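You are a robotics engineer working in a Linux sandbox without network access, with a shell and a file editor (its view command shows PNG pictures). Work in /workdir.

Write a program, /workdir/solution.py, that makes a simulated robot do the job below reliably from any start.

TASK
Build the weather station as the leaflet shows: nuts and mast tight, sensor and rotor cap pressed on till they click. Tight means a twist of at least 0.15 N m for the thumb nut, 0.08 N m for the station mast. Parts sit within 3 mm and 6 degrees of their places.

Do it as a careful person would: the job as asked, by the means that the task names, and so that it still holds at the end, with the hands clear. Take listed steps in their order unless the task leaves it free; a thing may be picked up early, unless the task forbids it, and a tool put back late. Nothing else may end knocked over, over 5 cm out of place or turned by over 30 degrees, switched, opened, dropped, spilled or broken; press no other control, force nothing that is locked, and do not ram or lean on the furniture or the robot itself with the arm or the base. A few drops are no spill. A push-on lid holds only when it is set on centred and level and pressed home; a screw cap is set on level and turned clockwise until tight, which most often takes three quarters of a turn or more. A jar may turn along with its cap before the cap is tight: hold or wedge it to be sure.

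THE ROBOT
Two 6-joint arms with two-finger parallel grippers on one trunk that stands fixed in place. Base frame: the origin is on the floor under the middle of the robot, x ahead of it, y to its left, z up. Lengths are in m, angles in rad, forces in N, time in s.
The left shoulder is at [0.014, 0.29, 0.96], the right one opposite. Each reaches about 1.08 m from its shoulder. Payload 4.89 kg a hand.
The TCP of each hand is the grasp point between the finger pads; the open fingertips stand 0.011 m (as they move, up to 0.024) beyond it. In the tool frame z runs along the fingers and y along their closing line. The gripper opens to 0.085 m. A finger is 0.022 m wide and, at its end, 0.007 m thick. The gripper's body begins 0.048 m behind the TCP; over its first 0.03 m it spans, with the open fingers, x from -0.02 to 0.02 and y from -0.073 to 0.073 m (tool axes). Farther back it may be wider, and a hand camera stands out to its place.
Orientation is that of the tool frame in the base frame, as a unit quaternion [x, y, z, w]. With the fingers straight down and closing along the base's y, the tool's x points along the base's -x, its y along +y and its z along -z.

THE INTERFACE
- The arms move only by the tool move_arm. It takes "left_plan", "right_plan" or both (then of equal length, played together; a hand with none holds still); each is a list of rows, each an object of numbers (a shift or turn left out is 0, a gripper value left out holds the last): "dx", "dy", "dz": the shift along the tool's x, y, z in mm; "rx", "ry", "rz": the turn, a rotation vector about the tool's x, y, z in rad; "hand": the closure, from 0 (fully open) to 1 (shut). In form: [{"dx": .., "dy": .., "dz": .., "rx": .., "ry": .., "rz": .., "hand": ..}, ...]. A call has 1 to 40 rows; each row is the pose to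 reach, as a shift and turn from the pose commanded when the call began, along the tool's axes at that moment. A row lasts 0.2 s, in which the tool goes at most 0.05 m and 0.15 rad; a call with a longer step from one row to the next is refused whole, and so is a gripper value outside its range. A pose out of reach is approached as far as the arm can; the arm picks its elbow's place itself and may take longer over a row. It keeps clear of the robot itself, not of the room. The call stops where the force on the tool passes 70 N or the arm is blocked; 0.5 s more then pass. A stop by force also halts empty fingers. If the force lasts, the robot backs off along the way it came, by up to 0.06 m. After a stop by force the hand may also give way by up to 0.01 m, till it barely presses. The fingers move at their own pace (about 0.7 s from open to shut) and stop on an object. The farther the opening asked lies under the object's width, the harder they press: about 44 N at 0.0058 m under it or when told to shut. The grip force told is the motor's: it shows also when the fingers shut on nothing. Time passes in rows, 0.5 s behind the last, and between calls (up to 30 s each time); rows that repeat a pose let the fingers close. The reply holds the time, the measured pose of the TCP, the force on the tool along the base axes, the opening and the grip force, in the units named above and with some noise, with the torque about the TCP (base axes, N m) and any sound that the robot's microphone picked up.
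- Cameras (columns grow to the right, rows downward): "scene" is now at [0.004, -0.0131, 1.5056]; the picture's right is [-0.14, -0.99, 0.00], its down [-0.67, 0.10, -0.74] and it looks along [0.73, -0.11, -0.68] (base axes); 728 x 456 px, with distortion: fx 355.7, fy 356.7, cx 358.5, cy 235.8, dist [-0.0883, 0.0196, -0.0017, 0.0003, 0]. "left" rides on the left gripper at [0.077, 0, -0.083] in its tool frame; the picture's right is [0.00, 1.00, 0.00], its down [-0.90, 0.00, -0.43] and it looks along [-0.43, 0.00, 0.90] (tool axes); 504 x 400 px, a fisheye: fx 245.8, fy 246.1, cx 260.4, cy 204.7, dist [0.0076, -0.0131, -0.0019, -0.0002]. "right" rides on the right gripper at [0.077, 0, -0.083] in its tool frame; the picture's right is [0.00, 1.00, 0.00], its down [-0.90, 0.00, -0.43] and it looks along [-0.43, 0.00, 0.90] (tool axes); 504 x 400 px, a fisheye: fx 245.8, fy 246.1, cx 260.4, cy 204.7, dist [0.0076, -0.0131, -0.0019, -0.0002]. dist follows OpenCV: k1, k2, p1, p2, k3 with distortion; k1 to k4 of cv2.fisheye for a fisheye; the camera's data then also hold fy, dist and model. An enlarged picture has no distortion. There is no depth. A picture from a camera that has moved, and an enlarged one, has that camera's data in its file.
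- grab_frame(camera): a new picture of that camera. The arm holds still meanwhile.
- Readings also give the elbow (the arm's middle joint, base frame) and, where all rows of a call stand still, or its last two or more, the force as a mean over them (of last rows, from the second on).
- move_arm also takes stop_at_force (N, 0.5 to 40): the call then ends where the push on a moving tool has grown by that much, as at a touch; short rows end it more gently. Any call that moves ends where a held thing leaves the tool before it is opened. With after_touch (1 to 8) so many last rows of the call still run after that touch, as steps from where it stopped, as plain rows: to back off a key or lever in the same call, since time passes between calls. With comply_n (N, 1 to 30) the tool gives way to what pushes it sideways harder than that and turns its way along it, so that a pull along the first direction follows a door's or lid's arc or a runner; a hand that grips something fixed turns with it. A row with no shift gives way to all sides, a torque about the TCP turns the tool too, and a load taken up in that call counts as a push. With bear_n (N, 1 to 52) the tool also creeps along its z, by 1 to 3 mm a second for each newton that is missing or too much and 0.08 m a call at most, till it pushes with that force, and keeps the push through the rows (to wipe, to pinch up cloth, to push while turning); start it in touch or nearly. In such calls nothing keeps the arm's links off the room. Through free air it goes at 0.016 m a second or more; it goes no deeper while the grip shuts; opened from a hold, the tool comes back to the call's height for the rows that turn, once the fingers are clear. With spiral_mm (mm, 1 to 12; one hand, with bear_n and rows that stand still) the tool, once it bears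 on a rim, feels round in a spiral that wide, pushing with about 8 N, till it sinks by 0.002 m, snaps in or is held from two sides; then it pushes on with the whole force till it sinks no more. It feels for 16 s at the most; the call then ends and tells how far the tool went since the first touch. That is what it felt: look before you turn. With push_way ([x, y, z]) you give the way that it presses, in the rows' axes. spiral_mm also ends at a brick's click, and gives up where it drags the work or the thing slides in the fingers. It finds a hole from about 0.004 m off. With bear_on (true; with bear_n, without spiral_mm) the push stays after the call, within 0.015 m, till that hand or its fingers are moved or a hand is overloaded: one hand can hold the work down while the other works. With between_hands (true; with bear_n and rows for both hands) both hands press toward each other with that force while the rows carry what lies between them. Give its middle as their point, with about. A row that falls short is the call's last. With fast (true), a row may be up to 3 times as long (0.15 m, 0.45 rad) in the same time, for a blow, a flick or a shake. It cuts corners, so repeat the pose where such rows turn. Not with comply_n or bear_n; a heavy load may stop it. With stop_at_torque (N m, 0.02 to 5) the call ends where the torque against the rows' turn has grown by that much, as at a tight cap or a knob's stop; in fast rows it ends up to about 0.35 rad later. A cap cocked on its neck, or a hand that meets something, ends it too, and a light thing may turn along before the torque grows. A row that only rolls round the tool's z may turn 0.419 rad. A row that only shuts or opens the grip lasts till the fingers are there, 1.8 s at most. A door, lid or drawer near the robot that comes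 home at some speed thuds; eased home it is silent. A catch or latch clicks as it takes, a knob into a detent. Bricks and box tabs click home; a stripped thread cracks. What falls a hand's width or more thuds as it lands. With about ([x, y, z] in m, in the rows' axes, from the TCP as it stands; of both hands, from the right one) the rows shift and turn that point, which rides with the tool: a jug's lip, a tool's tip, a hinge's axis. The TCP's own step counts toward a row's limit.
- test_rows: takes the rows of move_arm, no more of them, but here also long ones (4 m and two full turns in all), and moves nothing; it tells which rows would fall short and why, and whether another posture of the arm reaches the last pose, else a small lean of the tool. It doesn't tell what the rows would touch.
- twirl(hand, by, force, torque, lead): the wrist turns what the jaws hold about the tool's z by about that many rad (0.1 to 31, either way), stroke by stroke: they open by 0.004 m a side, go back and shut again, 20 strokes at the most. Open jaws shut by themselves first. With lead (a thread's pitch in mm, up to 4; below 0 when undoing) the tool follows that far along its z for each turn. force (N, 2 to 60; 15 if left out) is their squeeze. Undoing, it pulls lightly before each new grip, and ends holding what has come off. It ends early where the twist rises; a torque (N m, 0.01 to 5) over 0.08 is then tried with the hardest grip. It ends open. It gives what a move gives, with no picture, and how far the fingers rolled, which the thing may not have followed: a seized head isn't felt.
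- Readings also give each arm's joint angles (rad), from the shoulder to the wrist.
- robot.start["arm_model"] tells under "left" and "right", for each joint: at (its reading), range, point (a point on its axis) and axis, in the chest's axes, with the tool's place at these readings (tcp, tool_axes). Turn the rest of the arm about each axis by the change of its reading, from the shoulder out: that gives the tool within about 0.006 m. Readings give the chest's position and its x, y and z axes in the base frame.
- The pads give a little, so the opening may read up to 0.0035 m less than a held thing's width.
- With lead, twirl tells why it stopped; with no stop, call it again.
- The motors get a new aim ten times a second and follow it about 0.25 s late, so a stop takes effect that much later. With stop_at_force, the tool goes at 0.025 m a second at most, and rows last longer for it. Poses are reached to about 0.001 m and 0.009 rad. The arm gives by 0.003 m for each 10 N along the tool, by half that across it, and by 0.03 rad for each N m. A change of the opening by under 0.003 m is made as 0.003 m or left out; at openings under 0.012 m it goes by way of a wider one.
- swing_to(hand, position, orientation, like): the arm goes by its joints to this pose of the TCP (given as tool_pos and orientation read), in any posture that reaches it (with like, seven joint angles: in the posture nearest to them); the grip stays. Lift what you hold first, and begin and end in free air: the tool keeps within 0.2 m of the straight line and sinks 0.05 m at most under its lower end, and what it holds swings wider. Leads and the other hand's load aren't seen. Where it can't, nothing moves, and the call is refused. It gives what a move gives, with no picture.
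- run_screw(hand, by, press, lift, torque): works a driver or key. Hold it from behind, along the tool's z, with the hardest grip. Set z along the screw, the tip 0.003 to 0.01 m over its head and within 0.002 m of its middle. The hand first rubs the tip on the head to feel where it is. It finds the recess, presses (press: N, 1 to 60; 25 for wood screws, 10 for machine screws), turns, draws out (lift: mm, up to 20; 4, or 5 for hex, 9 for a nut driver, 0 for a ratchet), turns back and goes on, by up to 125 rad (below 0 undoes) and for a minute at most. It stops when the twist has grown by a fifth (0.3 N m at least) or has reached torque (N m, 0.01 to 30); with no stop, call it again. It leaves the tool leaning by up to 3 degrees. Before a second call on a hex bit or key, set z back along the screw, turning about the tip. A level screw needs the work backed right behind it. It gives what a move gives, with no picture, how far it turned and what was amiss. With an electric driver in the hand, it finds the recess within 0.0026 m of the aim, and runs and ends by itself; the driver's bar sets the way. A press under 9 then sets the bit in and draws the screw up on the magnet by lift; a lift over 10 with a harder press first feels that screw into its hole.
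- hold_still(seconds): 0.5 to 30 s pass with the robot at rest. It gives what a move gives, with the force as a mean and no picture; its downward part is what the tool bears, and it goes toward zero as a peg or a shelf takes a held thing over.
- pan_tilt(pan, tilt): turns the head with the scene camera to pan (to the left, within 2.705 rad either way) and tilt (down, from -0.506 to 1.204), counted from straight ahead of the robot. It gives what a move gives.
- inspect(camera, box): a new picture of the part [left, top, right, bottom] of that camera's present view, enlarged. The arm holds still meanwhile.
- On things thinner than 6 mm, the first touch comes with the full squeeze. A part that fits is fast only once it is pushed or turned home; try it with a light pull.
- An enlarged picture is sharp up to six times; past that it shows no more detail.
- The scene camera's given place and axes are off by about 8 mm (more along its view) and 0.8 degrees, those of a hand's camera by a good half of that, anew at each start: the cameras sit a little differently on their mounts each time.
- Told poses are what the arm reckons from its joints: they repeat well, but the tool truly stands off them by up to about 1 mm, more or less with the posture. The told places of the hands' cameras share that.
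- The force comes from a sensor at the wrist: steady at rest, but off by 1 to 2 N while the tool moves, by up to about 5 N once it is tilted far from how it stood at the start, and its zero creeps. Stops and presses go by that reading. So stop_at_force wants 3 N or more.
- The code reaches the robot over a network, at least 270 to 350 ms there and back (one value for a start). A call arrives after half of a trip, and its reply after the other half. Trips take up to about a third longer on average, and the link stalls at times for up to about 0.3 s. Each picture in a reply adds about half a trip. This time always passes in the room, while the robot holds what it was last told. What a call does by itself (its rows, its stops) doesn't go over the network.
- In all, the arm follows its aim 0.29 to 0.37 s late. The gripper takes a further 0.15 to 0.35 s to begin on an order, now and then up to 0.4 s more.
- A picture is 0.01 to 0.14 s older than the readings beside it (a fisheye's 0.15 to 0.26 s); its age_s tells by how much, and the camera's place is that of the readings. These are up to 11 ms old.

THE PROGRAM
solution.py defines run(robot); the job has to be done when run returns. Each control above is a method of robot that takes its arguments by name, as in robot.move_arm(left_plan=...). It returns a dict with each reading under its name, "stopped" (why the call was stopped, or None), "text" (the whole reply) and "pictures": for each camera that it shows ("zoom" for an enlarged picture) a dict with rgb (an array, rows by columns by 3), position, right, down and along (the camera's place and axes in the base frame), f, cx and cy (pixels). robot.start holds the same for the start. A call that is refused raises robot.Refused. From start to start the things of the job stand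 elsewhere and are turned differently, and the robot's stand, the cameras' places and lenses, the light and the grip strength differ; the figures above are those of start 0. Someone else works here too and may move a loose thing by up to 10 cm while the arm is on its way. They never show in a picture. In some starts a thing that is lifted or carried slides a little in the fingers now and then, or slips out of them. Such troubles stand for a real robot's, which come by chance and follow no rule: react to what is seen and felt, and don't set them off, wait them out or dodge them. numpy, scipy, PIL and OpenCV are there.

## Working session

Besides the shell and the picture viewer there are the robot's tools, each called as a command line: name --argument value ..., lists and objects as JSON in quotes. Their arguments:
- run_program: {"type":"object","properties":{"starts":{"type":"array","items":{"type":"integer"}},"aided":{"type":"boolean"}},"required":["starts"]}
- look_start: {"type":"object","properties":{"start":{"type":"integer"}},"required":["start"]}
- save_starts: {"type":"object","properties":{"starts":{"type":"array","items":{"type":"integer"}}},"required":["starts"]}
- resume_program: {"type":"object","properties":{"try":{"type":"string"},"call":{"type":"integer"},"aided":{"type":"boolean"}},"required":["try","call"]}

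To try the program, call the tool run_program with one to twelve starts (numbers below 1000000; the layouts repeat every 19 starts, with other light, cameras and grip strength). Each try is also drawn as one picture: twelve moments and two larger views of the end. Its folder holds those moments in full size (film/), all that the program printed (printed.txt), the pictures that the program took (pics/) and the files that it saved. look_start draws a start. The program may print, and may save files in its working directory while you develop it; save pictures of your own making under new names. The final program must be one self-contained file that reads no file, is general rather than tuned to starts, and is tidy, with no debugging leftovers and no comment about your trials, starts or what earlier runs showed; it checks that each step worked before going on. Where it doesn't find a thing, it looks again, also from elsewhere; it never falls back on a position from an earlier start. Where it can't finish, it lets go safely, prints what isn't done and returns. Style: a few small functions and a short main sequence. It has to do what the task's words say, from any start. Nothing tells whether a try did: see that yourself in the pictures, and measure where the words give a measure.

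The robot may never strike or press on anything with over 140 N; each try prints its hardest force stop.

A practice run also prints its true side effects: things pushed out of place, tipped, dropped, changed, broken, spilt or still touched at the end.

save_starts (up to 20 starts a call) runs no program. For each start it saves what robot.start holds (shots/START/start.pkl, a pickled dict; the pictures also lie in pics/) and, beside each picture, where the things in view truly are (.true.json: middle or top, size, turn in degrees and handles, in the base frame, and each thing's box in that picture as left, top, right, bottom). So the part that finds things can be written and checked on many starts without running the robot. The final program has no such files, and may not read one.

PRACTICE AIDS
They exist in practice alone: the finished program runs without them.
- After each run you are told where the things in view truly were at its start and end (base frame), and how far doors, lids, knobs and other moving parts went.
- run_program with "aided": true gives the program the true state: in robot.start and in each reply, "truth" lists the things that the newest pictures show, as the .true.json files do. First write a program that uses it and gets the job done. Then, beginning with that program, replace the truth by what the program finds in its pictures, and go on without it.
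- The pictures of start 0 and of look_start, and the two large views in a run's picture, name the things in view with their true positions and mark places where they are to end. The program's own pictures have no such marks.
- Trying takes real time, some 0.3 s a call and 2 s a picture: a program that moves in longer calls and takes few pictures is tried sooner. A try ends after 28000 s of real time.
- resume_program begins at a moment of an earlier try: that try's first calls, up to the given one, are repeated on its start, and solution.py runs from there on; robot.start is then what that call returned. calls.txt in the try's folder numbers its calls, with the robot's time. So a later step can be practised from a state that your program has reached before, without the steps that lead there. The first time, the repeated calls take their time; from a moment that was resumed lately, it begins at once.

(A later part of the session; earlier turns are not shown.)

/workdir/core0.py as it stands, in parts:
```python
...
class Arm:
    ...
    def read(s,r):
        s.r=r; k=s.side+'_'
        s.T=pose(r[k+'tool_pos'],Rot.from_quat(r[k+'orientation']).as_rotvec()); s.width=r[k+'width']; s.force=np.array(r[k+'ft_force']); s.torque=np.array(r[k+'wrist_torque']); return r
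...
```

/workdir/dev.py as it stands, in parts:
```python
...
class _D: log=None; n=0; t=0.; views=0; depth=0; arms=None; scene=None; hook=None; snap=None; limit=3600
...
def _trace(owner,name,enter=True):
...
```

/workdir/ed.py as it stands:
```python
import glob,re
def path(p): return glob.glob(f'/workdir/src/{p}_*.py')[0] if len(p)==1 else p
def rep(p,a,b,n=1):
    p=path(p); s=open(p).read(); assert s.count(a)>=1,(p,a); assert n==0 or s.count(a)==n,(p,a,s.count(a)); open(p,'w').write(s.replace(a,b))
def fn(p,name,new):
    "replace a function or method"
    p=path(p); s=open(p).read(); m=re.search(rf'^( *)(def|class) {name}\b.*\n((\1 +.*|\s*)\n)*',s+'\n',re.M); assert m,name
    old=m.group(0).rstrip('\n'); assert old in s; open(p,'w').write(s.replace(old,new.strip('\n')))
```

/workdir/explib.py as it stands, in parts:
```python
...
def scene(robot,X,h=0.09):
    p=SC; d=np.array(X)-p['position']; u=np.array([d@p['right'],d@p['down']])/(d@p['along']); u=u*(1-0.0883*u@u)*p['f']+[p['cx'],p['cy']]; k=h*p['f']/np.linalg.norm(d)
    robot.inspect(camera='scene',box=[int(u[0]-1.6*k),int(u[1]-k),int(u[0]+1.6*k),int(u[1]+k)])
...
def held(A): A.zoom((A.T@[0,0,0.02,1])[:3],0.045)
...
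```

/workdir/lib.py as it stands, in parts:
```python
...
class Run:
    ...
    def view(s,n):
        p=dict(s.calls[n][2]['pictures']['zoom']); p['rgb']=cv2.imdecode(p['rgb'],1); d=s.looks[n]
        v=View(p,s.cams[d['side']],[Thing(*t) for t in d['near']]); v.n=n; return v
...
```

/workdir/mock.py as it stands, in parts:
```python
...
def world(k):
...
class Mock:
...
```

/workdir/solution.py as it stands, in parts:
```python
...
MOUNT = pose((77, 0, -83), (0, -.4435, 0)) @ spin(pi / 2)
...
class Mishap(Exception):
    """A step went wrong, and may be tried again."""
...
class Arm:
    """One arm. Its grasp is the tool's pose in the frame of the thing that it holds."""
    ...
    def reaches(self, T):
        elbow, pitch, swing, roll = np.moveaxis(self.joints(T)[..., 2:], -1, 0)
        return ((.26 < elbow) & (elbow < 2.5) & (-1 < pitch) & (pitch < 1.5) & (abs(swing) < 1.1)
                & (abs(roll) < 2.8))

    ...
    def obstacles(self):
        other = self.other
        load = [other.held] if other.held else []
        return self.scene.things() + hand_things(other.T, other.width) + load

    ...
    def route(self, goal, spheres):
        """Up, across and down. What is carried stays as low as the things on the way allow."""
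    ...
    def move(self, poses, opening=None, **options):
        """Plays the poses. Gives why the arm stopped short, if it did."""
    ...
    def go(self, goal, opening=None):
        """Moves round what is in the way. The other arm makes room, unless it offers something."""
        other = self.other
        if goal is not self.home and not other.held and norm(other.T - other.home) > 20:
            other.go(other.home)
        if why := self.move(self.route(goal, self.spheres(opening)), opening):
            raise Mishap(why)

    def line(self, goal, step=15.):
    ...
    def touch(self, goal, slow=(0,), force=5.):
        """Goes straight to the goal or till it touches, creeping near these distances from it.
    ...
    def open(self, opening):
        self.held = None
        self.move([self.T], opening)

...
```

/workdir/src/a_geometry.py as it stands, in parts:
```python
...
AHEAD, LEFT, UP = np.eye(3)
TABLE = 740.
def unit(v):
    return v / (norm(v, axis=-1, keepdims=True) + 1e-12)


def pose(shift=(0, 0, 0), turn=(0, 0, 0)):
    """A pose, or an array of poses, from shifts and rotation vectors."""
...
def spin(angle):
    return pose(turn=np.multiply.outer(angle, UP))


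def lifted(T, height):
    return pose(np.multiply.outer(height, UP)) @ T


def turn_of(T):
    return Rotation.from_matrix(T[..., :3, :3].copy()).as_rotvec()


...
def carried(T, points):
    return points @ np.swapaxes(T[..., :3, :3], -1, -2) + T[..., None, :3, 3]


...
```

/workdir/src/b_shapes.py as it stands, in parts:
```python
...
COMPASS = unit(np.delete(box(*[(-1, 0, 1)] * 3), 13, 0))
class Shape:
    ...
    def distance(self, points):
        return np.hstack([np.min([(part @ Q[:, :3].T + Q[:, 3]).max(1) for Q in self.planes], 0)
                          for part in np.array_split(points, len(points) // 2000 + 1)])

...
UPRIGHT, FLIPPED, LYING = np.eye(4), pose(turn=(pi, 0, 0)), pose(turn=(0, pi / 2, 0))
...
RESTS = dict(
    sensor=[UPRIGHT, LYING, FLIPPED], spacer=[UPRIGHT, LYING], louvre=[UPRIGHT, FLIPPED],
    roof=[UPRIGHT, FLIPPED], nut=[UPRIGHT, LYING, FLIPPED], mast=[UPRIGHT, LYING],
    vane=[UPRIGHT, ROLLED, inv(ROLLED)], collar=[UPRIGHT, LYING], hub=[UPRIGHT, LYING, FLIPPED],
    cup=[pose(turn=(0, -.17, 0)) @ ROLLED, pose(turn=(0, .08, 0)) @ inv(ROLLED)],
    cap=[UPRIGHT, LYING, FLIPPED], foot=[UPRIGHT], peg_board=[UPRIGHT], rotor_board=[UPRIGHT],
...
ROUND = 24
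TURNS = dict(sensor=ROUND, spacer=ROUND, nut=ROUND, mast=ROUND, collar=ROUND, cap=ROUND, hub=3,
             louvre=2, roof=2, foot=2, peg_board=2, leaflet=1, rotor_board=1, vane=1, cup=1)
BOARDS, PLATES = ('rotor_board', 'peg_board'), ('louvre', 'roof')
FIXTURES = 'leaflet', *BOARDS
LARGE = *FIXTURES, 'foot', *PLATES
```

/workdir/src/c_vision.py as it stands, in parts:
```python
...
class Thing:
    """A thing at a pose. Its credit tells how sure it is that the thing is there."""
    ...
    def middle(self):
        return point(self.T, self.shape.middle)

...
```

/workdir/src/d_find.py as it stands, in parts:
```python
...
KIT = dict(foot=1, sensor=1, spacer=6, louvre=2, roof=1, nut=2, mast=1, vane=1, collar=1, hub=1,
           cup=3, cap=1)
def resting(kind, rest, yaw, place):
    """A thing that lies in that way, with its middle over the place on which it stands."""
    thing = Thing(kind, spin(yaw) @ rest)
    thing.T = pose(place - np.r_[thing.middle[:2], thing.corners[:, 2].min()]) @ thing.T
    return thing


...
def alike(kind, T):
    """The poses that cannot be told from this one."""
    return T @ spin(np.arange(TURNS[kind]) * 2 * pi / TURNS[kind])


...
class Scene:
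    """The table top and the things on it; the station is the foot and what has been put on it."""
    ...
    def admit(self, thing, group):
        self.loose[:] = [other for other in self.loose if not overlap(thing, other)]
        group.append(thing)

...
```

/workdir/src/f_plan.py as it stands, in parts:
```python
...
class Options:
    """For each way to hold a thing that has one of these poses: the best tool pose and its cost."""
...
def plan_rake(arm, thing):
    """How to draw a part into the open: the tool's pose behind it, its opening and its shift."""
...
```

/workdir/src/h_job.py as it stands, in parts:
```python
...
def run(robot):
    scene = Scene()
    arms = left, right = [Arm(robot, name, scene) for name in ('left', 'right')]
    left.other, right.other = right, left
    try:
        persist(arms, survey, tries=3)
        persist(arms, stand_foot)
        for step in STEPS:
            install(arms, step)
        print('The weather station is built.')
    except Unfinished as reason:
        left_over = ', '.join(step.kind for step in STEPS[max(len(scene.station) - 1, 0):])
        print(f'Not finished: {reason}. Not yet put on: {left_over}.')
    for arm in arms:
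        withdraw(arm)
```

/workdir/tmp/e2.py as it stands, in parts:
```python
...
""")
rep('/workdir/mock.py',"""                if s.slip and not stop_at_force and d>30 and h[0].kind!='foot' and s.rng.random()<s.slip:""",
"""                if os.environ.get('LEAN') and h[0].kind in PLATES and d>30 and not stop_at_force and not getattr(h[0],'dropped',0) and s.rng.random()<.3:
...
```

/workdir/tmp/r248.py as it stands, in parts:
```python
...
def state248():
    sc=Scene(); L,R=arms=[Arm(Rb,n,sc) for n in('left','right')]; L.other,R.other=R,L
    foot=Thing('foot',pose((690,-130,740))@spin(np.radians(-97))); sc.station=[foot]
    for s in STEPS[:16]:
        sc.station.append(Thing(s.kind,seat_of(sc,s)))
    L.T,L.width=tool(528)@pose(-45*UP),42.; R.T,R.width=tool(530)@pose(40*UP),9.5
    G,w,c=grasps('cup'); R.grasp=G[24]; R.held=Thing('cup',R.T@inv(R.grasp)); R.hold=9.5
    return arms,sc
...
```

```bash
cd /workdir && cp -r src old/src_031 && python - <<'E'
from ed import *
rep('e','''        if why := self.move(self.route(goal, self.spheres(opening)), opening):
            raise Mishap(why)
''','''        try:
            poses = self.route(goal, self.spheres(opening))
        except Mishap:
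            self.sidestep()
            poses = self.route(goal, self.spheres(opening))
        if why := self.move(poses, opening):
            raise Mishap(why)

    def sidestep(self):
        """Goes straight to the nearest place from which the hand is free to rise."""
        spheres, things = self.spheres(), self.obstacles()
        ways = pose(np.multiply.outer(np.arange(0, 160, 5), COMPASS)) @ self.T
        gaps = np.array([self.gaps(T, spheres, things) for T in ways])
        free = (np.minimum.accumulate(gaps) > min(gaps[0, 0], 4) - 1) & (gaps > 13)
        for T in ways[free & self.reaches(ways)]:
            if self.gaps(lifted(T, np.arange(0, 300, 15)), spheres, things).min() > 13:
                return self.touch(T)
''')
E
cat > tmp/t248.py <<'E'
__name__='x'; exec(open('/workdir/tmp/r248.py').read())
import time
(L,R),sc=state248()
def mv(self,poses,opening=None,**k): print(self.name,'move',len(poses),self.T[:3,3].round(),'->',np.array(poses[-1])[:3,3].round(),k); self.T=np.array(poses[-1])
Arm.move=mv
t=time.time(); L.go(L.home); print(time.time()-t)
E
python tmp/t248.py; sed -n 1,200p mock.py
```

```text
left move 7 [798.  58. 885.] -> [778.  58. 885.] {'stop_at_force': 5.0}
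left move 20 [778.  58. 885.] -> [ 450.  560. 1100.] {}
0.16316986083984375
import sys,pickle,time,io
exec(open('/workdir/lib.py').read())
exec(compile(open('/workdir/dev.py').read(),'/workdir/dev.py','exec'))
def world(k):
    g=pickle.load(open('/workdir/tmp/good.pkl','rb'))[k]; h=pickle.load(open('/workdir/tmp/things.pkl','rb'))[k]
    W=[Thing(a,T) for a,T in g]
    for a,T in h:
        if a=='spacer' and sum(t.kind==a for t in W)<6 and all(norm(t.T[:3,3]-T[:3,3])>15 for t in W): W.append(Thing(a,T))
    for t in W:
        if t.T[2,2]>.98 and t.kind in KIT and t.kind not in('vane','cup'):
            t.T=pose(np.r_[t.T[:2,3],TABLE+8*(t.T[2,3]>744 and t.kind not in PLATES)])@spin(turn_of(t.T)[2])
        t.T=lifted(t.T,max(TABLE-t.corners[:,2].min(),0))
        while t.kind in KIT and min(o.distance(carried(t.T,t.shape.points)).min() for o in W if o.kind in FIXTURES)<-1 and t.kind!='mast': t.T=lifted(t.T,.5)
    return W
import os
FLIP={e.split(':')[0]:int(e.split(':')[1]) for e in os.environ.get('FLIP','').split(',') if e}
def _flip(name,a,k):
    if name=='mount' and (kind:=a[1].kind) in FLIP:
        r=FLIP.pop(kind)
        for t in [t for t in m.W if t.kind==kind]:
            t.T=resting(kind,(RESTS[kind]+PERCHES.get(kind,[]))[r],m.rng.random()*6,np.r_[t.middle[:2],t.corners[:,2].min()]).T
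            _D.scene.loose[:]=[o for o in _D.scene.loose if norm(o.middle-t.middle)>15]; _D.scene.lose(t); _D.scene.lost.clear()
        raise Mishap('flipped')
_D.hook=_flip
BASE=np.array([90.,76,61])
def rgb_of(c):
    c=dict(brass='wood',steel='white',sky='white',dim='grey').get(c,c); a,b,l=COLOURS[c][0]
    return (BASE+4)*np.exp(np.array([a+l,l,b+l]))-4
LIGHT=unit(np.array([.3,.4,1]))
def render(C,f,c,size,things,rng):
    w,h=size; u,v=np.meshgrid(np.arange(w),np.arange(h)); D=np.float32(np.dstack([(u-c[0])/f,(v-c[1])/f,np.ones((h,w))])@C[:3,:3].T); E=C[:3,3]
    depth=(TABLE-E[2])/np.minimum(D[...,2],-1e-3); P=E+D*depth[...,None]
    on=(P[...,0]>545)&(P[...,0]<1200)&(P[...,1]>-850)&(P[...,1]<450)
    im=np.where(on[...,None],BASE*(1+.04*np.sin(P[...,0]/3))[...,None],rgb_of('grass')).astype(np.float32)
    for t in things:
        B=inv(t.T); e=point(B,E)
        for j,(V,Q,col) in enumerate(zip(t.shape.solids,t.shape.planes,t.shape.colours)):
            L=carried(inv(C)@t.T,V)
            if L[:,2].max()<5: continue
            px=c+f*L[:,:2]/np.maximum(L[:,2:],5); a=np.clip(px.min(0)-1,0,size).astype(int); b=np.clip(px.max(0)+2,0,size).astype(int)
            if (b-a).min()<1: continue
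            sl=np.s_[a[1]:b[1],a[0]:b[0]]; d=np.float32(D[sl]@B[:3,:3].T)
            st=np.float32(Q[:,:3]@e+Q[:,3]); rate=d@np.float32(Q[:,:3].T)+1e-9; s=-st/rate
            en=np.where(rate<0,s,-1e9); k=en.argmax(2); en=en.max(2); lv=np.where(rate>0,s,1e9).min(2)
            hit=(en<lv)&(en>0)&(en<depth[sl])
            if not hit.any(): continue
            N=Q[k[hit],:3]; X=e+d[hit]*en[hit][:,None]
            shade=.62+.42*np.clip(N@t.T[:3,:3].T@LIGHT,-.2,1)
            colr=rgb_of(col)*shade[:,None]*(.8 if col in('steel','dim') else 1)*(.6 if t.kind in('finger','palm','wrist') else 1)
            for Ln in t.shape.lines:
                m=Ln.mean(0); n=unit(np.cross(Ln[1]-Ln[0],Ln[2]-Ln[1])); ins=abs((X-m)@n)<.2
                if ins.any():
                    out=np.cross(np.roll(Ln,-1,0)-Ln,n); ins[ins]=((X[ins][:,None]-Ln)*out).sum(2).max(1)<0; colr[ins]*=.45 if t.kind!='cup' else .75
            if t.kind=='foot' and j==0: colr[(abs(X[:,0])<45)&(abs(X[:,1]+44)<6)&(X[:,0]%6<2.5)&(X[:,2]>13)]=200
            im[sl][hit]=colr; depth[sl][hit]=en[hit]
    return np.uint8(np.clip(cv2.GaussianBlur(im,(0,0),.7)+rng.normal(0,2,im.shape),0,255))
class Mock:
    class Refused(Exception): pass
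    def __init__(s,k,slip=0,someone=0):
        s.rng=np.random.default_rng(k); s.W=world(k%19); s.t=0; s.tq=0; s.slip=slip; s.someone=someone; s.station=[]; s.notes=[]
        s.T=dict(left=down((550,105,1055)),right=down((537,-407,1049))); s.w=dict(left=85.,right=85.); s.held=dict(left=None,right=None)
        s.E={a:pose(s.rng.normal(0,2.5,3),s.rng.normal(0,.005,3)) for a in s.T}
        lens=dict(f=246.,cx=260.4,cy=204.7,rgb=np.zeros((400,504,3),np.uint8)); s.start=s.reply(); s.start['pictures']=dict(left=lens,right=lens)
        s.arm={a:object.__new__(Arm) for a in s.T}
        for a,A in s.arm.items(): A.side=1 if a=='left' else -1; A.base=np.array([60.,420*A.side,960])
        s.foot=next(t for t in s.W if t.kind=='foot')
    def note(s,*a): _say('MOCK',*a); s.notes.append(' '.join(map(str,a)))
    def reply(s,stopped=None,heard=None,pictures={}):
        s.t+=.9; r=dict(t=s.t,stopped=stopped,heard=heard,pictures=pictures,text='\n'.join(x for x in(stopped,heard) if x))
        for a in s.T: r.update({a+'_tool_pos':(s.T[a][:3,3]/1000).round(4).tolist(),a+'_orientation':Rotation.from_matrix(s.T[a][:3,:3]).as_quat().round(3).tolist(),a+'_width':round(s.w[a]/1000,4),a+'_ft_force':[0,0,0],a+'_wrist_torque':[0,0,s.tq]})
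        return r
    def inspect(s,camera,box):
        l,t,r,b=box
        if r-l<8 or b-t<8: raise s.Refused('bad box')
        a=(np.array([[l,t],[r,t],[l,b],[r,b],[(l+r)/2,t],[(l+r)/2,b],[l,(t+b)/2],[r,(t+b)/2]])-(260.4,204.7))/246; th=norm(a,axis=1,keepdims=True); q=unit(a)*np.tan(th)
        lo,hi=q.min(0),q.max(0); f=504/(hi-lo).max(); size=np.round((hi-lo)*f).astype(int); C=s.T[camera]@MOUNT
        hands=[x for a in s.T for x in hand_things(s.T[a],s.w[a])[:3+(a!=camera)]]
        rgb=render(C@s.E[camera],f,-lo*f,size,s.W+hands,s.rng)
        return dict(text='',pictures=dict(zoom=dict(rgb=rgb,f=f,cx=-lo[0]*f,cy=-lo[1]*f,position=C[:3,3]/1000,right=C[:3,0],down=C[:3,1],along=C[:3,2])))
    def seats(s,t):
        for st in STEPS:
            host=next((x for x in [s.foot]+s.station if x.kind==st.host),None)
            if st.kind==t.kind and host and not any(x is not t and x.kind==t.kind and norm(x.T[:3,3]-(host.T@st.offset)[:3,3])<9 for x in s.station): yield st,host.T@st.offset
    def floor(s,t):
        if t.kind in('spacer','collar') and t.T[2,2]<-.9:
            F=pose(2*t.shape.middle)@FLIPPED; t.T=t.T@F
            for a,h in s.held.items():
                if h and h[0] is t: s.held[a]=t,h[1]@F
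        near=[(norm(t.T[:2,3]-S[:2,3]),st,S) for st,S in s.seats(t) if norm(t.T[:2,3]-S[:2,3])<8 and t.T[2,2]>.97]
        if near:
            d,st,S=min(near,key=lambda e:e[2][2,3]); h=t.T[2,3]-S[2,3]
            if h>-4: return (h-st.entry if d>.9 and h>st.entry-2 else h-st.proud),st,S
        return t.corners[:,2].min()-TABLE,None,None
    def fingers(s,a,w):
        T=s.T[a]; heard=None
        if s.held[a]:
            if w>s.w[a]+1:
                t=s.held[a][0]; s.held[a]=None; s.w[a]=w
                if t not in s.station and not any(h and h[0] is t for h in s.held.values()):
                    d,st,S=s.floor(t); t.T=lifted(t.T,-d)
                    if st:
                        if t not in s.station: s.station.append(t); s.note('seated',t.kind,'off',norm(t.T[:2,3]-S[:2,3]).round(2),'drop',round(d,1))
                        t.T=min(S@spin(np.arange(0,6.28,.01)) if st.host=='mast' else alike(t.kind,S),key=lambda X:norm(X-t.T)); t.T=lifted(t.T,st.proud)
                    elif abs(d)>3: s.note('DROP',t.kind,round(d,1))
                    if not st and min(abs(R[2,2]-t.T[2,2]) for R in RESTS[t.kind])>.3: s.note('topples',t.kind); t.T=resting(t.kind,RESTS[t.kind][0],1.,np.r_[t.middle[:2],TABLE]).T
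            return
        s.t+=abs(w-s.w[a])/120
        if w<s.w[a]:
            tip=fingertip(20); pad=box(np.arange(-11,11.1,1),np.arange(-s.w[a]/2,s.w[a]/2,.25),np.arange(-14,24.1,1.5))
            for t in sorted(s.W,key=lambda t:t.distance(point(T,(0,0,18))[None])[0])[:1]:
                ins=pad[t.distance(carried(T,pad))<0]; ins=ins[ins[:,2]<fingertip(np.ptp(ins[:,1]))] if len(ins) else ins
                if len(ins) and np.ptp(ins[:,1])>w:
                    mid=(ins[:,1].max()+ins[:,1].min())/2
                    if abs(mid)>1.5: s.note('grip off centre',t.kind,round(mid,1))
                    if t not in s.station: t.T=pose(-mid*T[:3,1])@t.T
                    s.w[a]=np.ptp(ins[:,1])-.3; s.held[a]=t,inv(T)@t.T; return
        s.w[a]=w
    def move_arm(s,left_plan=None,right_plan=None,stop_at_force=None,bear_n=None,spiral_mm=None,push_way=None,stop_at_torque=None):
        a='left' if left_plan else 'right'; rows=left_plan or right_plan; T0=s.T[a]; last=np.eye(4); A=s.arm[a]
        if not 1<=len(rows)<=40: raise s.Refused('rows')
        Ds=[pose([r[k] for k in('dx','dy','dz')],[r[k] for k in('rx','ry','rz')]) for r in rows]
        for D in Ds:
            if norm((inv(last)@D)[:3,3])>50 or norm(turn_of(inv(last)@D))>.15: s.note('STEP TOO LONG',norm((inv(last)@D)[:3,3]),norm(turn_of(inv(last)@D))); raise s.Refused('step too long')
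            last=D
        if 'hand' in rows[0]: s.fingers(a,85*(1-rows[0]['hand']))
        if stop_at_torque: s.t+=3; return s.reply('the torque grew')
        if bear_n and not spiral_mm: s.t+=2; s.station[-1].T=lifted(s.station[-1].T,-1.4); return s.reply(heard='snap')
        if spiral_mm and s.held[a]:
            t=s.held[a][0]; d,st,S=s.floor(t); s.t+=8; s.note('spiral',t.kind,st and norm(t.T[:2,3]-S[:2,3]).round(2))
            if st and norm(t.T[:2,3]-S[:2,3])<3: s.T[a]=pose(np.r_[S[:2,3]-t.T[:2,3],-4])@s.T[a]; t.T=s.T[a]@s.held[a][1]
            return s.reply('sank')
        hit=set()
        for D in Ds:
            T=T0@D; step=norm(T[:3,3]-s.T[a][:3,3]); s.t+=max(.2,step/25 if stop_at_force else 0); h=s.held[a]; sinking=T[2,3]<s.T[a][2,3]-.1
            err=norm(A.links(A.joints(T[None]))[0][0]-T)
            if err>1: hit.add(f'unreachable')
            P=s.T[a]; s.T[a]=T
            if h:
                if h[0] in s.station and step>.5 and not sinking and T[2,3]-T0[2,3]>5: s.station.remove(h[0])
                h[0].T=T@h[1]; d=s.floor(h[0])[0]
                if d<-.3 and sinking:
                    s.T[a]=lifted(T,-d); h[0].T=s.T[a]@h[1]
                    if not stop_at_force: s.note('RAMMED',h[0].kind,round(d,1))
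                    return s.reply('force')
                if os.environ.get('LEAN') and h[0].kind in PLATES and d>30 and not stop_at_force and not getattr(h[0],'dropped',0) and s.rng.random()<.3:
                    t=h[0]; s.held[a]=None; s.w[a]=0; t.dropped=1
                    small=sorted([o for o in s.W if o.kind in('hub','cup','nut','cap','collar','vane') and o not in s.station and o.T[2,3]<760],key=lambda o:norm(o.middle-T[:3,3]))
                    for k in range(400):
                        o=small[k//40]; yaw=s.rng.random()*6.3; top=o.corners[:,2].max()-TABLE; c=o.corners[o.corners[:,2]>TABLE+top-2].mean(0)
                        t.T=resting(t.kind,pose(turn=(0,-np.arctan(top/95),0))@RESTS[t.kind][s.rng.integers(2)],yaw,np.r_[c[:2],TABLE]-spin(yaw)[:3,0]*s.rng.uniform(38,52)).T
                        if t.T[0,3]>620 and min(min(q.distance(carried(t.T,t.shape.points)).min(),t.distance(q.corners).min()) for q in s.W if q is not t and q is not o)>2: break
                    s.note('slip',_s(t),'on',_s(o)); return s.reply('the held thing left the tool','thud')
                if s.slip and not stop_at_force and d>30 and h[0].kind!='foot' and s.rng.random()<s.slip:
                    t=h[0]; s.held[a]=None; s.w[a]=0
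                    for _ in range(50):
                        t.T=resting(t.kind,RESTS[t.kind][s.rng.integers(len(RESTS[t.kind]))],s.rng.random()*6.3,np.r_[T[:2,3]+s.rng.normal(0,50,2),TABLE]).T
                        if t.T[0,3]>600 and min(o.distance(t.corners).min() for o in s.W if o is not t)>2: break
                    s.note('slip',_s(t)); return s.reply('the held thing left the tool','thud')
            if stop_at_force and not h and min(abs(s.w[a]-45),abs(s.w[a]-12))<.01:
                for t in s.W:
                    if t.kind in KIT and A.gaps(T[None],hand_spheres(s.w[a]),[t],0)[0]<0: t.T=pose((T-P)[:3,3]*(1,1,0))@t.T
            sp=hand_spheres(s.w[a]); others=[t for t in s.W if not(h and t is h[0])]+hand_things(s.T[b:='left' if a=='right' else 'right'],s.w[b])
            if not h and stop_at_force and s.w[a]<1 and s.station and T[2,3]-24.4<s.station[-1].corners[:,2].max(): return s.reply('force')
            if A.gaps(T[None],sp,others)[0]<-.5: hit|={'hand hits '+t.kind+str(sp[(t.distance(carried(T,sp[:,:3]))-sp[:,3]).argmin()].round().tolist()) for t in others if A.gaps(T[None],sp,[t],0)[0]<-.5} or {'hand hits table'}
            if h and not stop_at_force: hit|={f'{h[0].kind} hits '+t.kind for t in others if norm(t.middle-h[0].middle)<t.shape.radius+h[0].shape.radius and t.kind!='finger' and t.distance(carried(h[0].T,h[0].shape.points[::5])).min()<-1.5}
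        if hit: s.note('HIT',hit)
        return s.reply()
    def hold_still(s,seconds): s.tq+=.02; return s.reply()
    def twirl(s,hand,by,lead,torque,**k):
        s.t+=100; s.w[hand]=dict(nut=32,mast=14)[s.station[-1].kind]; t=s.station[-1]; d={'nut':5.4,'mast':4}[t.kind]; t.T=lifted(t.T,-d); s.T[hand]=lifted(s.T[hand],-d)
        return s.reply('the twist at the wrist rose to the torque asked for')
if __name__=='__main__':
    import os
    for k in map(int,sys.argv[1:]):
        m=Mock(k,float(os.environ.get('SLIP',0))); t0=time.process_time(); buf=io.StringIO()
        with contextlib.redirect_stdout(buf): run(m,f'/workdir/tmp/mock{k}.txt',None,None)
        bad=collections.Counter(n for n in m.notes if not n.startswith(('seated','slip')))
        out=buf.getvalue().split('\n'); out=[f'{l}x{n}' if n>1 else l for l,n in collections.Counter(out).items() if l]
        print(k,f'on:{len(m.station)} cpu {time.process_time()-t0:.0f}',' | '.join(out).replace('Trying again: ','')[-900:],list(bad)[:6],flush=True)
```

```bash
cd /workdir && cat > fast.py <<'E'
"planner stress test with perfect perception: python fast.py FROM TO (env SLIP, JIT)"
import sys
_src=open('/workdir/mock.py').read().split("if __name__=='__main__':")[0]
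exec(compile(_src,'/workdir/mock.py','exec'))
_D.limit=9000
def shuffle(W,rng,jit):
    fixed=[t for t in W if t.kind in FIXTURES or t.kind=='mast']; out=list(fixed)
    for t in sorted([t for t in W if t not in fixed],key=lambda t:-t.shape.radius):
        for k in range(3000):
            R=RESTS[t.kind]; rest=dict(sensor=R[min(1,len(R)-1)],cup=R[int(rng.random()<.3)%len(R)],spacer=R[int(rng.random()<.12)%len(R)],collar=R[int(rng.random()<.1)%len(R)]).get(t.kind,R[0])
            p=t.middle[:2]+rng.normal(0,jit*(1+k/200),2)
            n=resting(t.kind,rest,rng.random()*2*pi,np.r_[p,TABLE]); c=n.corners; P=carried(n.T,n.shape.points)
            if not(625<p[0]<(960 if t.kind=='foot' else 1060) and c[:,0].min()>590 and -770<p[1]<370): continue
            if t.kind=='foot' and not -280<p[1]<-110: continue
            if t.kind not in LARGE and any(b.kind in BOARDS and (abs(carried(inv(b.T),c)[:,:2])<b.shape.solids[0][:,:2].max(0)).all() for b in fixed): n.T=lifted(n.T,8); P=P+8*UP; P=P[P[:,2]>TABLE+14]; gap=4
            else: gap=5
            if all(norm(o.middle-n.middle)>o.shape.radius+n.shape.radius+6 or min(o.distance(P).min(),n.distance(carried(o.T,o.shape.points)).min() if o.kind not in BOARDS else 99)>gap for o in out): break
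        out.append(n)
    return out
class Eye:
    def __init__(s,arm,place,half): s.camera,s.eye,s.place,s.half,s.near=arm.camera,(arm.T@MOUNT)[:3,3],place,half,[Thing(arm.held.kind,arm.held.T)] if arm.held else []
    def sees(s,t): return norm(np.cross(t.middle-s.eye,unit(s.place-s.eye)))<s.half*1.1*norm(t.middle-s.eye)/norm(s.place-s.eye)
def _eye(self,place,half): return Eye(self,place,half)
Arm.look=_eye
def free(): return [t for t in m.W if t.kind in KIT and t not in m.station and not any(h and h[0] is t for h in m.held.values()) and not(t.kind=='foot' and _D.scene.station)]
def copy(t):
    c=Thing(t.kind,t.T.copy()); c.credit=1.3
    if TURNS[c.kind]==ROUND:
        if c.kind in('spacer','collar') and c.T[2,2]<-.9: c.T=c.T@pose(2*c.shape.middle)@FLIPPED
        c.T=c.T@spin(np.arctan2(c.T[2,1],c.T[2,0]))
    return c
def twin(t,ts,d=4): return next((o for o in sorted(ts,key=lambda o:norm(o.middle-t.middle)) if o.kind==t.kind and norm(o.middle-t.middle)<d),None)
def _chart(self,views):
    rows,cols=np.indices((260,560)); x,y=1290-3.*rows,690-3.*cols
    self.depths=np.min([x-560,1200-x,y+850,450-y],0).clip(0); self.fixtures=[Thing(k,next(t.T for t in m.W if t.kind==k)) for k in FIXTURES]; self.loose=[]
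def _discover(self,view,signs=None):
    for t in free():
        if view.sees(t) and not twin(t,self.loose): self.admit(copy(t),self.loose)
def _forget(self,view,things):
    for t in list(things):
        if view.sees(t) and not twin(t,free(),8): self.loose.remove(t); self.gone.append(t.middle)
def _locate(self,thing,views):
    self.loose.remove(thing)
    if t:=twin(thing,free(),15): self.admit(c:=copy(t),self.loose); return c
Scene.chart,Scene.discover,Scene.forget,Scene.locate=_chart,_discover,_forget,_locate
Scene.sight=lambda s,h,v:1; Scene.refind_station=lambda s,v:None; Scene.follow_rotor=lambda s,h,v:None
def settle(thing,views,others,*a,**k):
    t=twin(thing,m.W,9)
    if not t: return 0
    if TURNS[t.kind]==ROUND and t.T[:3,2]@thing.T[:3,2]>.99 or t.T[:3,2]@thing.T[:3,2]<-.9: thing.T=pose(t.middle-thing.middle)@thing.T
    else: thing.T=min(alike(t.kind,t.T),key=lambda T:norm(T-thing.T))
    return 1
def calibrate(arm): pass
def label_side(foot,view): return min(alike('foot',foot.T),key=lambda T:norm(T-m.foot.T))
def colour_match(*a): return 1,1
def unexplained(*a): return {}
_trace(Arm,'sidestep')
if __name__=='__main__':
    for k in (range(*map(int,sys.argv[1:3])) if len(sys.argv)==3 and int(sys.argv[2])>int(sys.argv[1]) else map(int,sys.argv[1:])):
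        m=Mock(k,float(os.environ.get('SLIP',.002*(k%3==0)))); m.W=shuffle(m.W,m.rng,float(os.environ.get('JIT',60))); m.foot=next(t for t in m.W if t.kind=='foot')
        t0=time.process_time(); buf=io.StringIO(); f=f'/workdir/tmp/fast/{k}.txt'
        with contextlib.redirect_stdout(buf): run(m,f,None,None)
        bad=collections.Counter(n for n in m.notes if not n.startswith(('seated','slip')))
        out=buf.getvalue().split('\n'); out=[f'{l}x{n}' if n>1 else l for l,n in collections.Counter(out).items() if l and not l.startswith(('calls','The weather'))]
        L=open(f).read()
        print(k,'OK' if 'is built' in buf.getvalue() and len(m.station)==19 else 'FAIL',f'on:{len(m.station)} t {m.t:.0f} cpu {time.process_time()-t0:.0f} relay {L.count("> relay")} side {L.count("> sidestep")}',' | '.join(out).replace('Trying again: ','')[-600:],list(bad)[:5] or '',flush=True)
E
mkdir -p tmp/fast; export OMP_NUM_THREADS=1; (timeout 400 python fast.py 0 4 > tmp/f0.txt 2>&1 &) ; timeout 400 python fast.py 4 8; sleep 5; cat tmp/f0.txt
```

```text
4 FAIL on:20 t 1341 cpu 32 relay 0 side 0  
5 FAIL on:20 t 1412 cpu 43 relay 2 side 0  
6 FAIL on:20 t 1540 cpu 39 relay 3 side 0 the spacer slipped. | the cup slipped. 
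7 FAIL on:8 t 647 cpu 33 relay 10 side 0 the spacer lies where it cannot be taken.x8 | Not finished: the spacer lies where it cannot be taken. Not yet put on: spacer, roof, nut, nut, mast, vane, collar, hub, cup, cup, cup, cap. 
0 FAIL on:20 t 1488 cpu 42 relay 4 side 0  
1 FAIL on:7 t 733 cpu 32 relay 10 side 0 the spacer lies where it cannot be taken.x8 | Not finished: the spacer lies where it cannot be taken. Not yet put on: spacer, spacer, roof, nut, nut, mast, vane, collar, hub, cup, cup, cup, cap. 
2 FAIL on:20 t 1424 cpu 44 relay 3 side 0  
3 FAIL on:0 t 283 cpu 19 relay 9 side 0 the sensor lies where it cannot be taken.x8 | Not finished: the sensor lies where it cannot be taken. Not yet put on: sensor, spacer, spacer, louvre, spacer, spacer, louvre, spacer, spacer, roof, nut, nut, mast, vane, collar, hub, cup, cup, cup, cap. 
```

```bash
cd /workdir && sed -i 's/len(m.station)==19/len(m.station)==20/' fast.py && for k in 7 1 3; do echo "== $k"; grep -n -B14 -m1 "cannot be taken" tmp/fast/$k.txt | cut -c1-200; done
```

```text
== 7
234- 180  497.1 135.6   = is_seated  spacer#8 (<__main__.Eye object at 0x7f11077f5a90>) -> True
235- 180  497.1 135.6 > mount  spacer#9 01:54:42
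236- 180  497.1 135.6   > look_over  spacer#9
237- 181  499.4 135.7   < look_over -> False
238- 181  499.4 135.7   > bring  spacer#9
239- 181  499.4 135.7     > find  spacer
240- 181  499.4 135.7       > examine  spacer(1056.2,-14.3,0.0 up1.00 c1.30)
241- 184  511.5 135.8       < examine -> (spacer(1056.2,-14.3,0.0 up1.00 c1.30) (<__main__.Eye object at 0x7f11077f5a90> <__main__.Eye object at 0x7f11077f6040>))
242- 184  511.5 135.8     < find -> (spacer(1056.2,-14.3,0.0 up1.00 c1.30) (<__main__.Eye object at 0x7f11077f5a90> <__main__.Eye object at 0x7f11077f6040>))
243- 184  511.5 136.4     = best_pair (left:0 right:0) (left:75 right:75) -> None
244- 184  511.5 136.4     > relay  spacer(1056.2,-14.3,0.0 up1.00 c1.30) (<__main__.Eye object at 0x7f11077f5a90> <__main__.Eye object at 0x7f11077f6040>) (right) (left:75 right:75)
245- 184  511.5 136.8       = plan_relay spacer(1056.2,-14.3,0.0 up1.00 c1.30) (left:0 right:0) (right) (left:75 right:75) -> None
246- 184  511.5 137.2       = plan_relay spacer(1056.2,-14.3,0.0 up1.00 c1.30) (left:0 right:0) (right) (left:75 right:75) -> None
247- 184  511.5 137.3       = plan_rake right spacer(1056.2,-14.3,0.0 up1.00 c1.30) -> None
248: 184  511.5 137.3     ! relay Mishap('the spacer lies where it cannot be taken')
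== 1
201- 161  480.7  58.3         > set_down left [694.0,330.0,1.0 lean3.14]
202- 162  484.8  58.4           > check_grasp left
203- 162  484.8  58.4           < check_grasp -> <__main__.Eye object at 0x7f22894304b0>
204- 164  488.8  58.4             [move_arm left {'stop_at_force': 5.0}] z=28.9 w=19.2 F=[0, 0, 0] force
205- 164  488.8  58.4           = touch left [690.0,329.9,23.9 lean0.52] -> 4.97
206- 166  491.8  58.4     > find  spacer
207- 166  491.8  58.4       > examine  spacer(1059.8,26.3,0.0 up1.00 c1.30)
208- 169  504.5  58.5       < examine -> (spacer(1059.8,26.3,0.0 up1.00 c1.30) (<__main__.Eye object at 0x7f22895f7e00> <__main__.Eye object at 0x7f22895f6740>))
209- 169  504.5  58.5     < find -> (spacer(1059.8,26.3,0.0 up1.00 c1.30) (<__main__.Eye object at 0x7f22895f7e00> <__main__.Eye object at 0x7f22895f6740>))
210- 169  504.5  59.1     = best_pair (left:0 right:0) (left:75 right:75) -> None
211- 169  504.5  59.1     > relay  spacer(1059.8,26.3,0.0 up1.00 c1.30) (<__main__.Eye object at 0x7f22895f7e00> <__main__.Eye object at 0x7f22895f6740>) (left) (left:75 right:75)
212- 169  504.5  59.6       = plan_relay spacer(1059.8,26.3,0.0 up1.00 c1.30) (left:0 right:0) (left) (left:75 right:75) -> None
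213- 169  504.5  60.0       = plan_relay spacer(1059.8,26.3,0.0 up1.00 c1.30) (left:0 right:0) (left) (left:75 right:75) -> None
214- 169  504.5  60.0       = plan_rake left spacer(1059.8,26.3,0.0 up1.00 c1.30) -> None
215: 169  504.5  60.0     ! relay Mishap('the spacer lies where it cannot be taken')
== 3
49-  57  180.0 123.3   = plan_site  foot(670.1,15.0,0.0 up1.00 c1.30) -> ([670.1,15.0,0.0 lean3.14] ())
50-  57  180.0 123.3 > mount  sensor#1 01:54:30
51-  57  180.0 123.3   > look_over  sensor#1
52-  58  182.7 123.4   < look_over -> False
53-  58  182.7 123.4   > bring  sensor#1
54-  58  182.7 123.4     > find  sensor
55-  58  182.7 123.4       > examine  sensor(1056.2,144.8,7.9 up0.00 c1.30)
56-  61  192.8 123.5       < examine -> (sensor(1056.2,144.8,7.9 up0.00 c1.30) (<__main__.Eye object at 0x7f22895f71c0> <__main__.Eye object at 0x7f22895f6c10>))
57-  61  192.8 123.5     < find -> (sensor(1056.2,144.8,7.9 up0.00 c1.30) (<__main__.Eye object at 0x7f22895f71c0> <__main__.Eye object at 0x7f22895f6c10>))
58-  61  192.8 124.1     = best_pair (left:0 right:0) (left:93 right:94) -> None
59-  61  192.8 124.1     > relay  sensor(1056.2,144.8,7.9 up0.00 c1.30) (<__main__.Eye object at 0x7f22895f71c0> <__main__.Eye object at 0x7f22895f6c10>) (left) (left:93 right:94)
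60-  61  192.8 124.6       = plan_relay sensor(1056.2,144.8,7.9 up0.00 c1.30) (left:0 right:0) (left) (left:93 right:94) -> None
61-  61  192.8 125.1       = plan_relay sensor(1056.2,144.8,7.9 up0.00 c1.30) (left:0 right:0) (left) (left:93 right:94) -> None
62-  61  192.8 125.2       = plan_rake left sensor(1056.2,144.8,7.9 up0.00 c1.30) -> None
63:  61  192.8 125.2     ! relay Mishap('the sensor lies where it cannot be taken')
```

```bash
cd /workdir && cat > tmp/far.py <<'E'
__name__='x'; import sys; sys.argv=['x']
exec(open('/workdir/fast.py').read())
bases=np.array([[60,420],[60,-420]])
rows=[]
for k in range(19):
    W=world(k); lf=next(t for t in W if t.kind=='leaflet')
    P=[t for t in W if t.kind in KIT]
    far=max(P,key=lambda t:norm(bases-t.middle[:2],axis=1).min()); nr=min(P,key=lambda t:lf.distance(t.corners).min())
    print(k,'leaflet',lf.T[:2,3].round(),round(np.degrees(turn_of(lf.T)[2])),'far',far.kind,far.middle[:2].round(),round(norm(bases-far.middle[:2],axis=1).min()),'gap',round(lf.distance(far.corners).min()),'| nearest leaflet',nr.kind,nr.middle[:2].round(),round(lf.distance(nr.corners).min()))
for k,p in (7,(1056.2,-14.3)),(1,(1059.8,26.3)),(3,(1056.2,144.8)):
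    lf=next(t for t in world(k) if t.kind=='leaflet'); print(k,lf.distance(np.array([[*p,745.]])),norm(bases-p,axis=1).min())
E
python tmp/far.py
```

```text
0 leaflet [1149. -122.] -10 far nut [991. 155.] 968 gap 106 | nearest leaflet cap [ 947. -303.] 69
1 leaflet [1155. -211.] 1 far spacer [1031.   81.] 1028 gap 77 | nearest leaflet vane [1004.  -61.] 37
2 leaflet [1178. -123.] -1 far hub [1037. -242.] 993 gap 30 | nearest leaflet hub [1037. -242.] 30
3 leaflet [1160.  -58.] -3 far spacer [985.  -1.] 1015 gap 84 | nearest leaflet spacer [985.  -1.] 84
4 leaflet [1203.  -86.] -8 far spacer [973.  39.] 989 gap 152 | nearest leaflet foot [ 960. -160.] 45
5 leaflet [1169. -200.] -8 far spacer [974. -36.] 991 gap 123 | nearest leaflet cup [ 955. -293.] 99
6 leaflet [1141. -149.] -8 far spacer [997.  26.] 1016 gap 74 | nearest leaflet spacer [997.  26.] 74
7 leaflet [1170. -334.] -1 far spacer [1015.  -37.] 1029 gap 104 | nearest leaflet foot [ 907. -269.] 93
8 leaflet [1179. -223.] 4 far spacer [ 993. -118.] 980 gap 87 | nearest leaflet vane [1001. -231.] 60
9 leaflet [1127. -186.] 9 far roof [1006.  126.] 991 gap 69 | nearest leaflet nut [935. -13.] 65
10 leaflet [1148. -219.] 3 far roof [984. 103.] 977 gap 67 | nearest leaflet vane [ 974. -272.] 44
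11 leaflet [1154. -173.] 0 far roof [973.  52.] 985 gap 36 | nearest leaflet foot [ 952. -194.] 21
12 leaflet [1130. -244.] 11 far nut [1009.   65.] 1013 gap 103 | nearest leaflet spacer [954.  -4.] 63
13 leaflet [1156. -132.] -1 far nut [1025.   44.] 1035 gap 36 | nearest leaflet nut [1025.   44.] 36
14 leaflet [1162. -230.] 7 far roof [1067.   99.] 1056 gap 65 | nearest leaflet louvre [978. -73.] 47
15 leaflet [1158.  -53.] 4 far nut [1004.   57.] 1012 gap 48 | nearest leaflet nut [1004.   57.] 48
16 leaflet [1188. -272.] 7 far roof [1008.   29.] 1025 gap 63 | nearest leaflet roof [1008.   29.] 63
17 leaflet [1140. -258.] 3 far nut [982.  85.] 981 gap 128 | nearest leaflet vane [1003. -454.] 44
18 leaflet [1145. -197.] -3 far spacer [1046.   57.] 1051 gap 38 | nearest leaflet spacer [1046.   57.] 38
7 [108.64275757] 1075.6425660971213
1 [28.9424096] 1074.5230244159497
3 [27.63706789] 1033.513173597705
```

```bash
cd /workdir && cat > tmp/reach.py <<'E'
__name__='x'; exec(open('/workdir/tmp/r248.py').read())
(L,R),sc=state248(); sc.station=[]; R.held=None; R.T=R.home
rows,cols=np.indices((260,560)); x,y=1290-3.*rows,690-3.*cols; sc.depths=np.min([x-560,1200-x,y+850,450-y],0).clip(0)
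for kind,r,yaw in [('spacer',0,0),('spacer',1,0),('spacer',1,.8),('spacer',1,1.57),('nut',0,0),('sensor',1,0),('sensor',1,.8),('sensor',1,1.57),('cup',0,0),('cup',0,1.57),('hub',0,0),('roof',0,0),('roof',0,1.57)]:
    out=[]
    for d in range(1000,1160,15):
        p=L.base+d*np.array([np.cos(-.4),np.sin(-.4),0]); p[2]=TABLE
        t=resting(kind,RESTS[kind][r],yaw-.4,p); sc.loose=[t]
        a=[Options(L,kind,alike(kind,t.T),[],s).possible.any() for s in(1.1,1.45)]
        out.append(('P' if a[0] else 'p' if a[1] else '-')+('r' if plan_rake(L,t) else '-'))
    print(f'{kind:7}{r} {yaw:4}',' '.join(out))
print(' '*13,*[str(d)[1:3] for d in range(1000,1160,15)])
E
OMP_NUM_THREADS=1 python tmp/reach.py
```

```text
spacer 0    0 Pr Pr Pr P- P- -- -- -- -- -- --
spacer 1    0 Pr Pr Pr P- P- -- -- -- -- -- --
spacer 1  0.8 Pr Pr -r -- -- -- -- -- -- -- --
spacer 1 1.57 Pr Pr Pr P- P- -- -- -- -- -- --
nut    0    0 Pr Pr P- P- P- -- -- -- -- -- --
sensor 1    0 Pr Pr P- P- P- P- -- -- -- -- --
sensor 1  0.8 Pr Pr -- -- -- -- -- -- -- -- --
sensor 1 1.57 Pr Pr Pr P- P- -- -- -- -- -- --
cup    0    0 Pr P- P- P- -- -- -- -- -- -- --
cup    0 1.57 Pr Pr -- -- -- -- -- -- -- -- --
hub    0    0 Pr Pr P- P- P- -- -- -- -- -- --
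roof   0    0 P- P- P- P- P- P- P- P- -- -- --
roof   0 1.57 Pr P- P- P- P- -- -- -- -- -- --
              00 01 03 04 06 07 09 10 12 13 15
```

```bash
cd /workdir && python - <<'E'
s=open('fast.py').read()
s=s.replace("            if t.kind=='foot' and not","            if norm(np.r_[p[0]-14,abs(p[1])-290,212])>1080 or next(o for o in fixed if o.kind=='leaflet').distance(c).min()<25: continue\n            if t.kind=='foot' and not")
open('fast.py','w').write(s)
E
export OMP_NUM_THREADS=1; (python fast.py 0 60 > tmp/f0.txt 2>&1 &) ; python fast.py 60 120 > tmp/f1.txt 2>&1; sleep 60
```

```text
Still running in the background as job /tmp/bash_jobs.1000/2918cf17e038 (pid 12732).
```

```bash
cd /workdir && cat tmp/f0.txt tmp/f1.txt | cut -c1-330 | grep -v -E "^[0-9]+ OK .*side 0 *$" ; cat tmp/f0.txt tmp/f1.txt | wc -l
```

```text
3 OK on:20 t 1486 cpu 42 relay 3 side 0 the cup slipped. 
6 OK on:20 t 1540 cpu 45 relay 3 side 0 the spacer slipped. | the cup slipped. 
9 OK on:20 t 1478 cpu 39 relay 2 side 0 the spacer slipped. 
15 OK on:20 t 1536 cpu 42 relay 3 side 0 the mast slipped. | the vane slipped. ["HIT {'mast hits cup'}"]
18 OK on:20 t 1510 cpu 44 relay 3 side 0 the spacer slipped.x2 
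21 OK on:20 t 1436 cpu 37 relay 1 side 0 the spacer slipped. 
24 OK on:20 t 1482 cpu 39 relay 3 side 0 the spacer slipped. 
66 OK on:20 t 1486 cpu 40 relay 3 side 0 the spacer slipped. 
69 OK on:20 t 1511 cpu 43 relay 3 side 0 the nut slipped. 
70 OK on:20 t 1498 cpu 44 relay 4 side 0  ["HIT {'hand hits table'}"]
72 OK on:20 t 1480 cpu 41 relay 2 side 0 the spacer slipped. | the mast slipped. 
73 OK on:20 t 1372 cpu 31 relay 0 side 0  ["HIT {'hand hits foot[-8.0, -16.0, 20.0, 4.0]'}"]
76 OK on:20 t 1423 cpu 39 relay 2 side 0  ['grip off centre vane 1.7']
78 OK on:20 t 1488 cpu 46 relay 4 side 0 the spacer slipped. 
84 OK on:20 t 1518 cpu 45 relay 4 side 0 the spacer slipped.x2 
85 FAIL on:13 t 1905 cpu 144 relay 35 side 0 the vane could not be brought to its seat.x8 | Not finished: the vane could not be brought to its seat. Not yet put on: vane, collar, hub, cup, cup, cup, cap. ["HIT {'hand hits rotor_board[8.0, -26.0, 18.0, 4.0]'}"]
55
```

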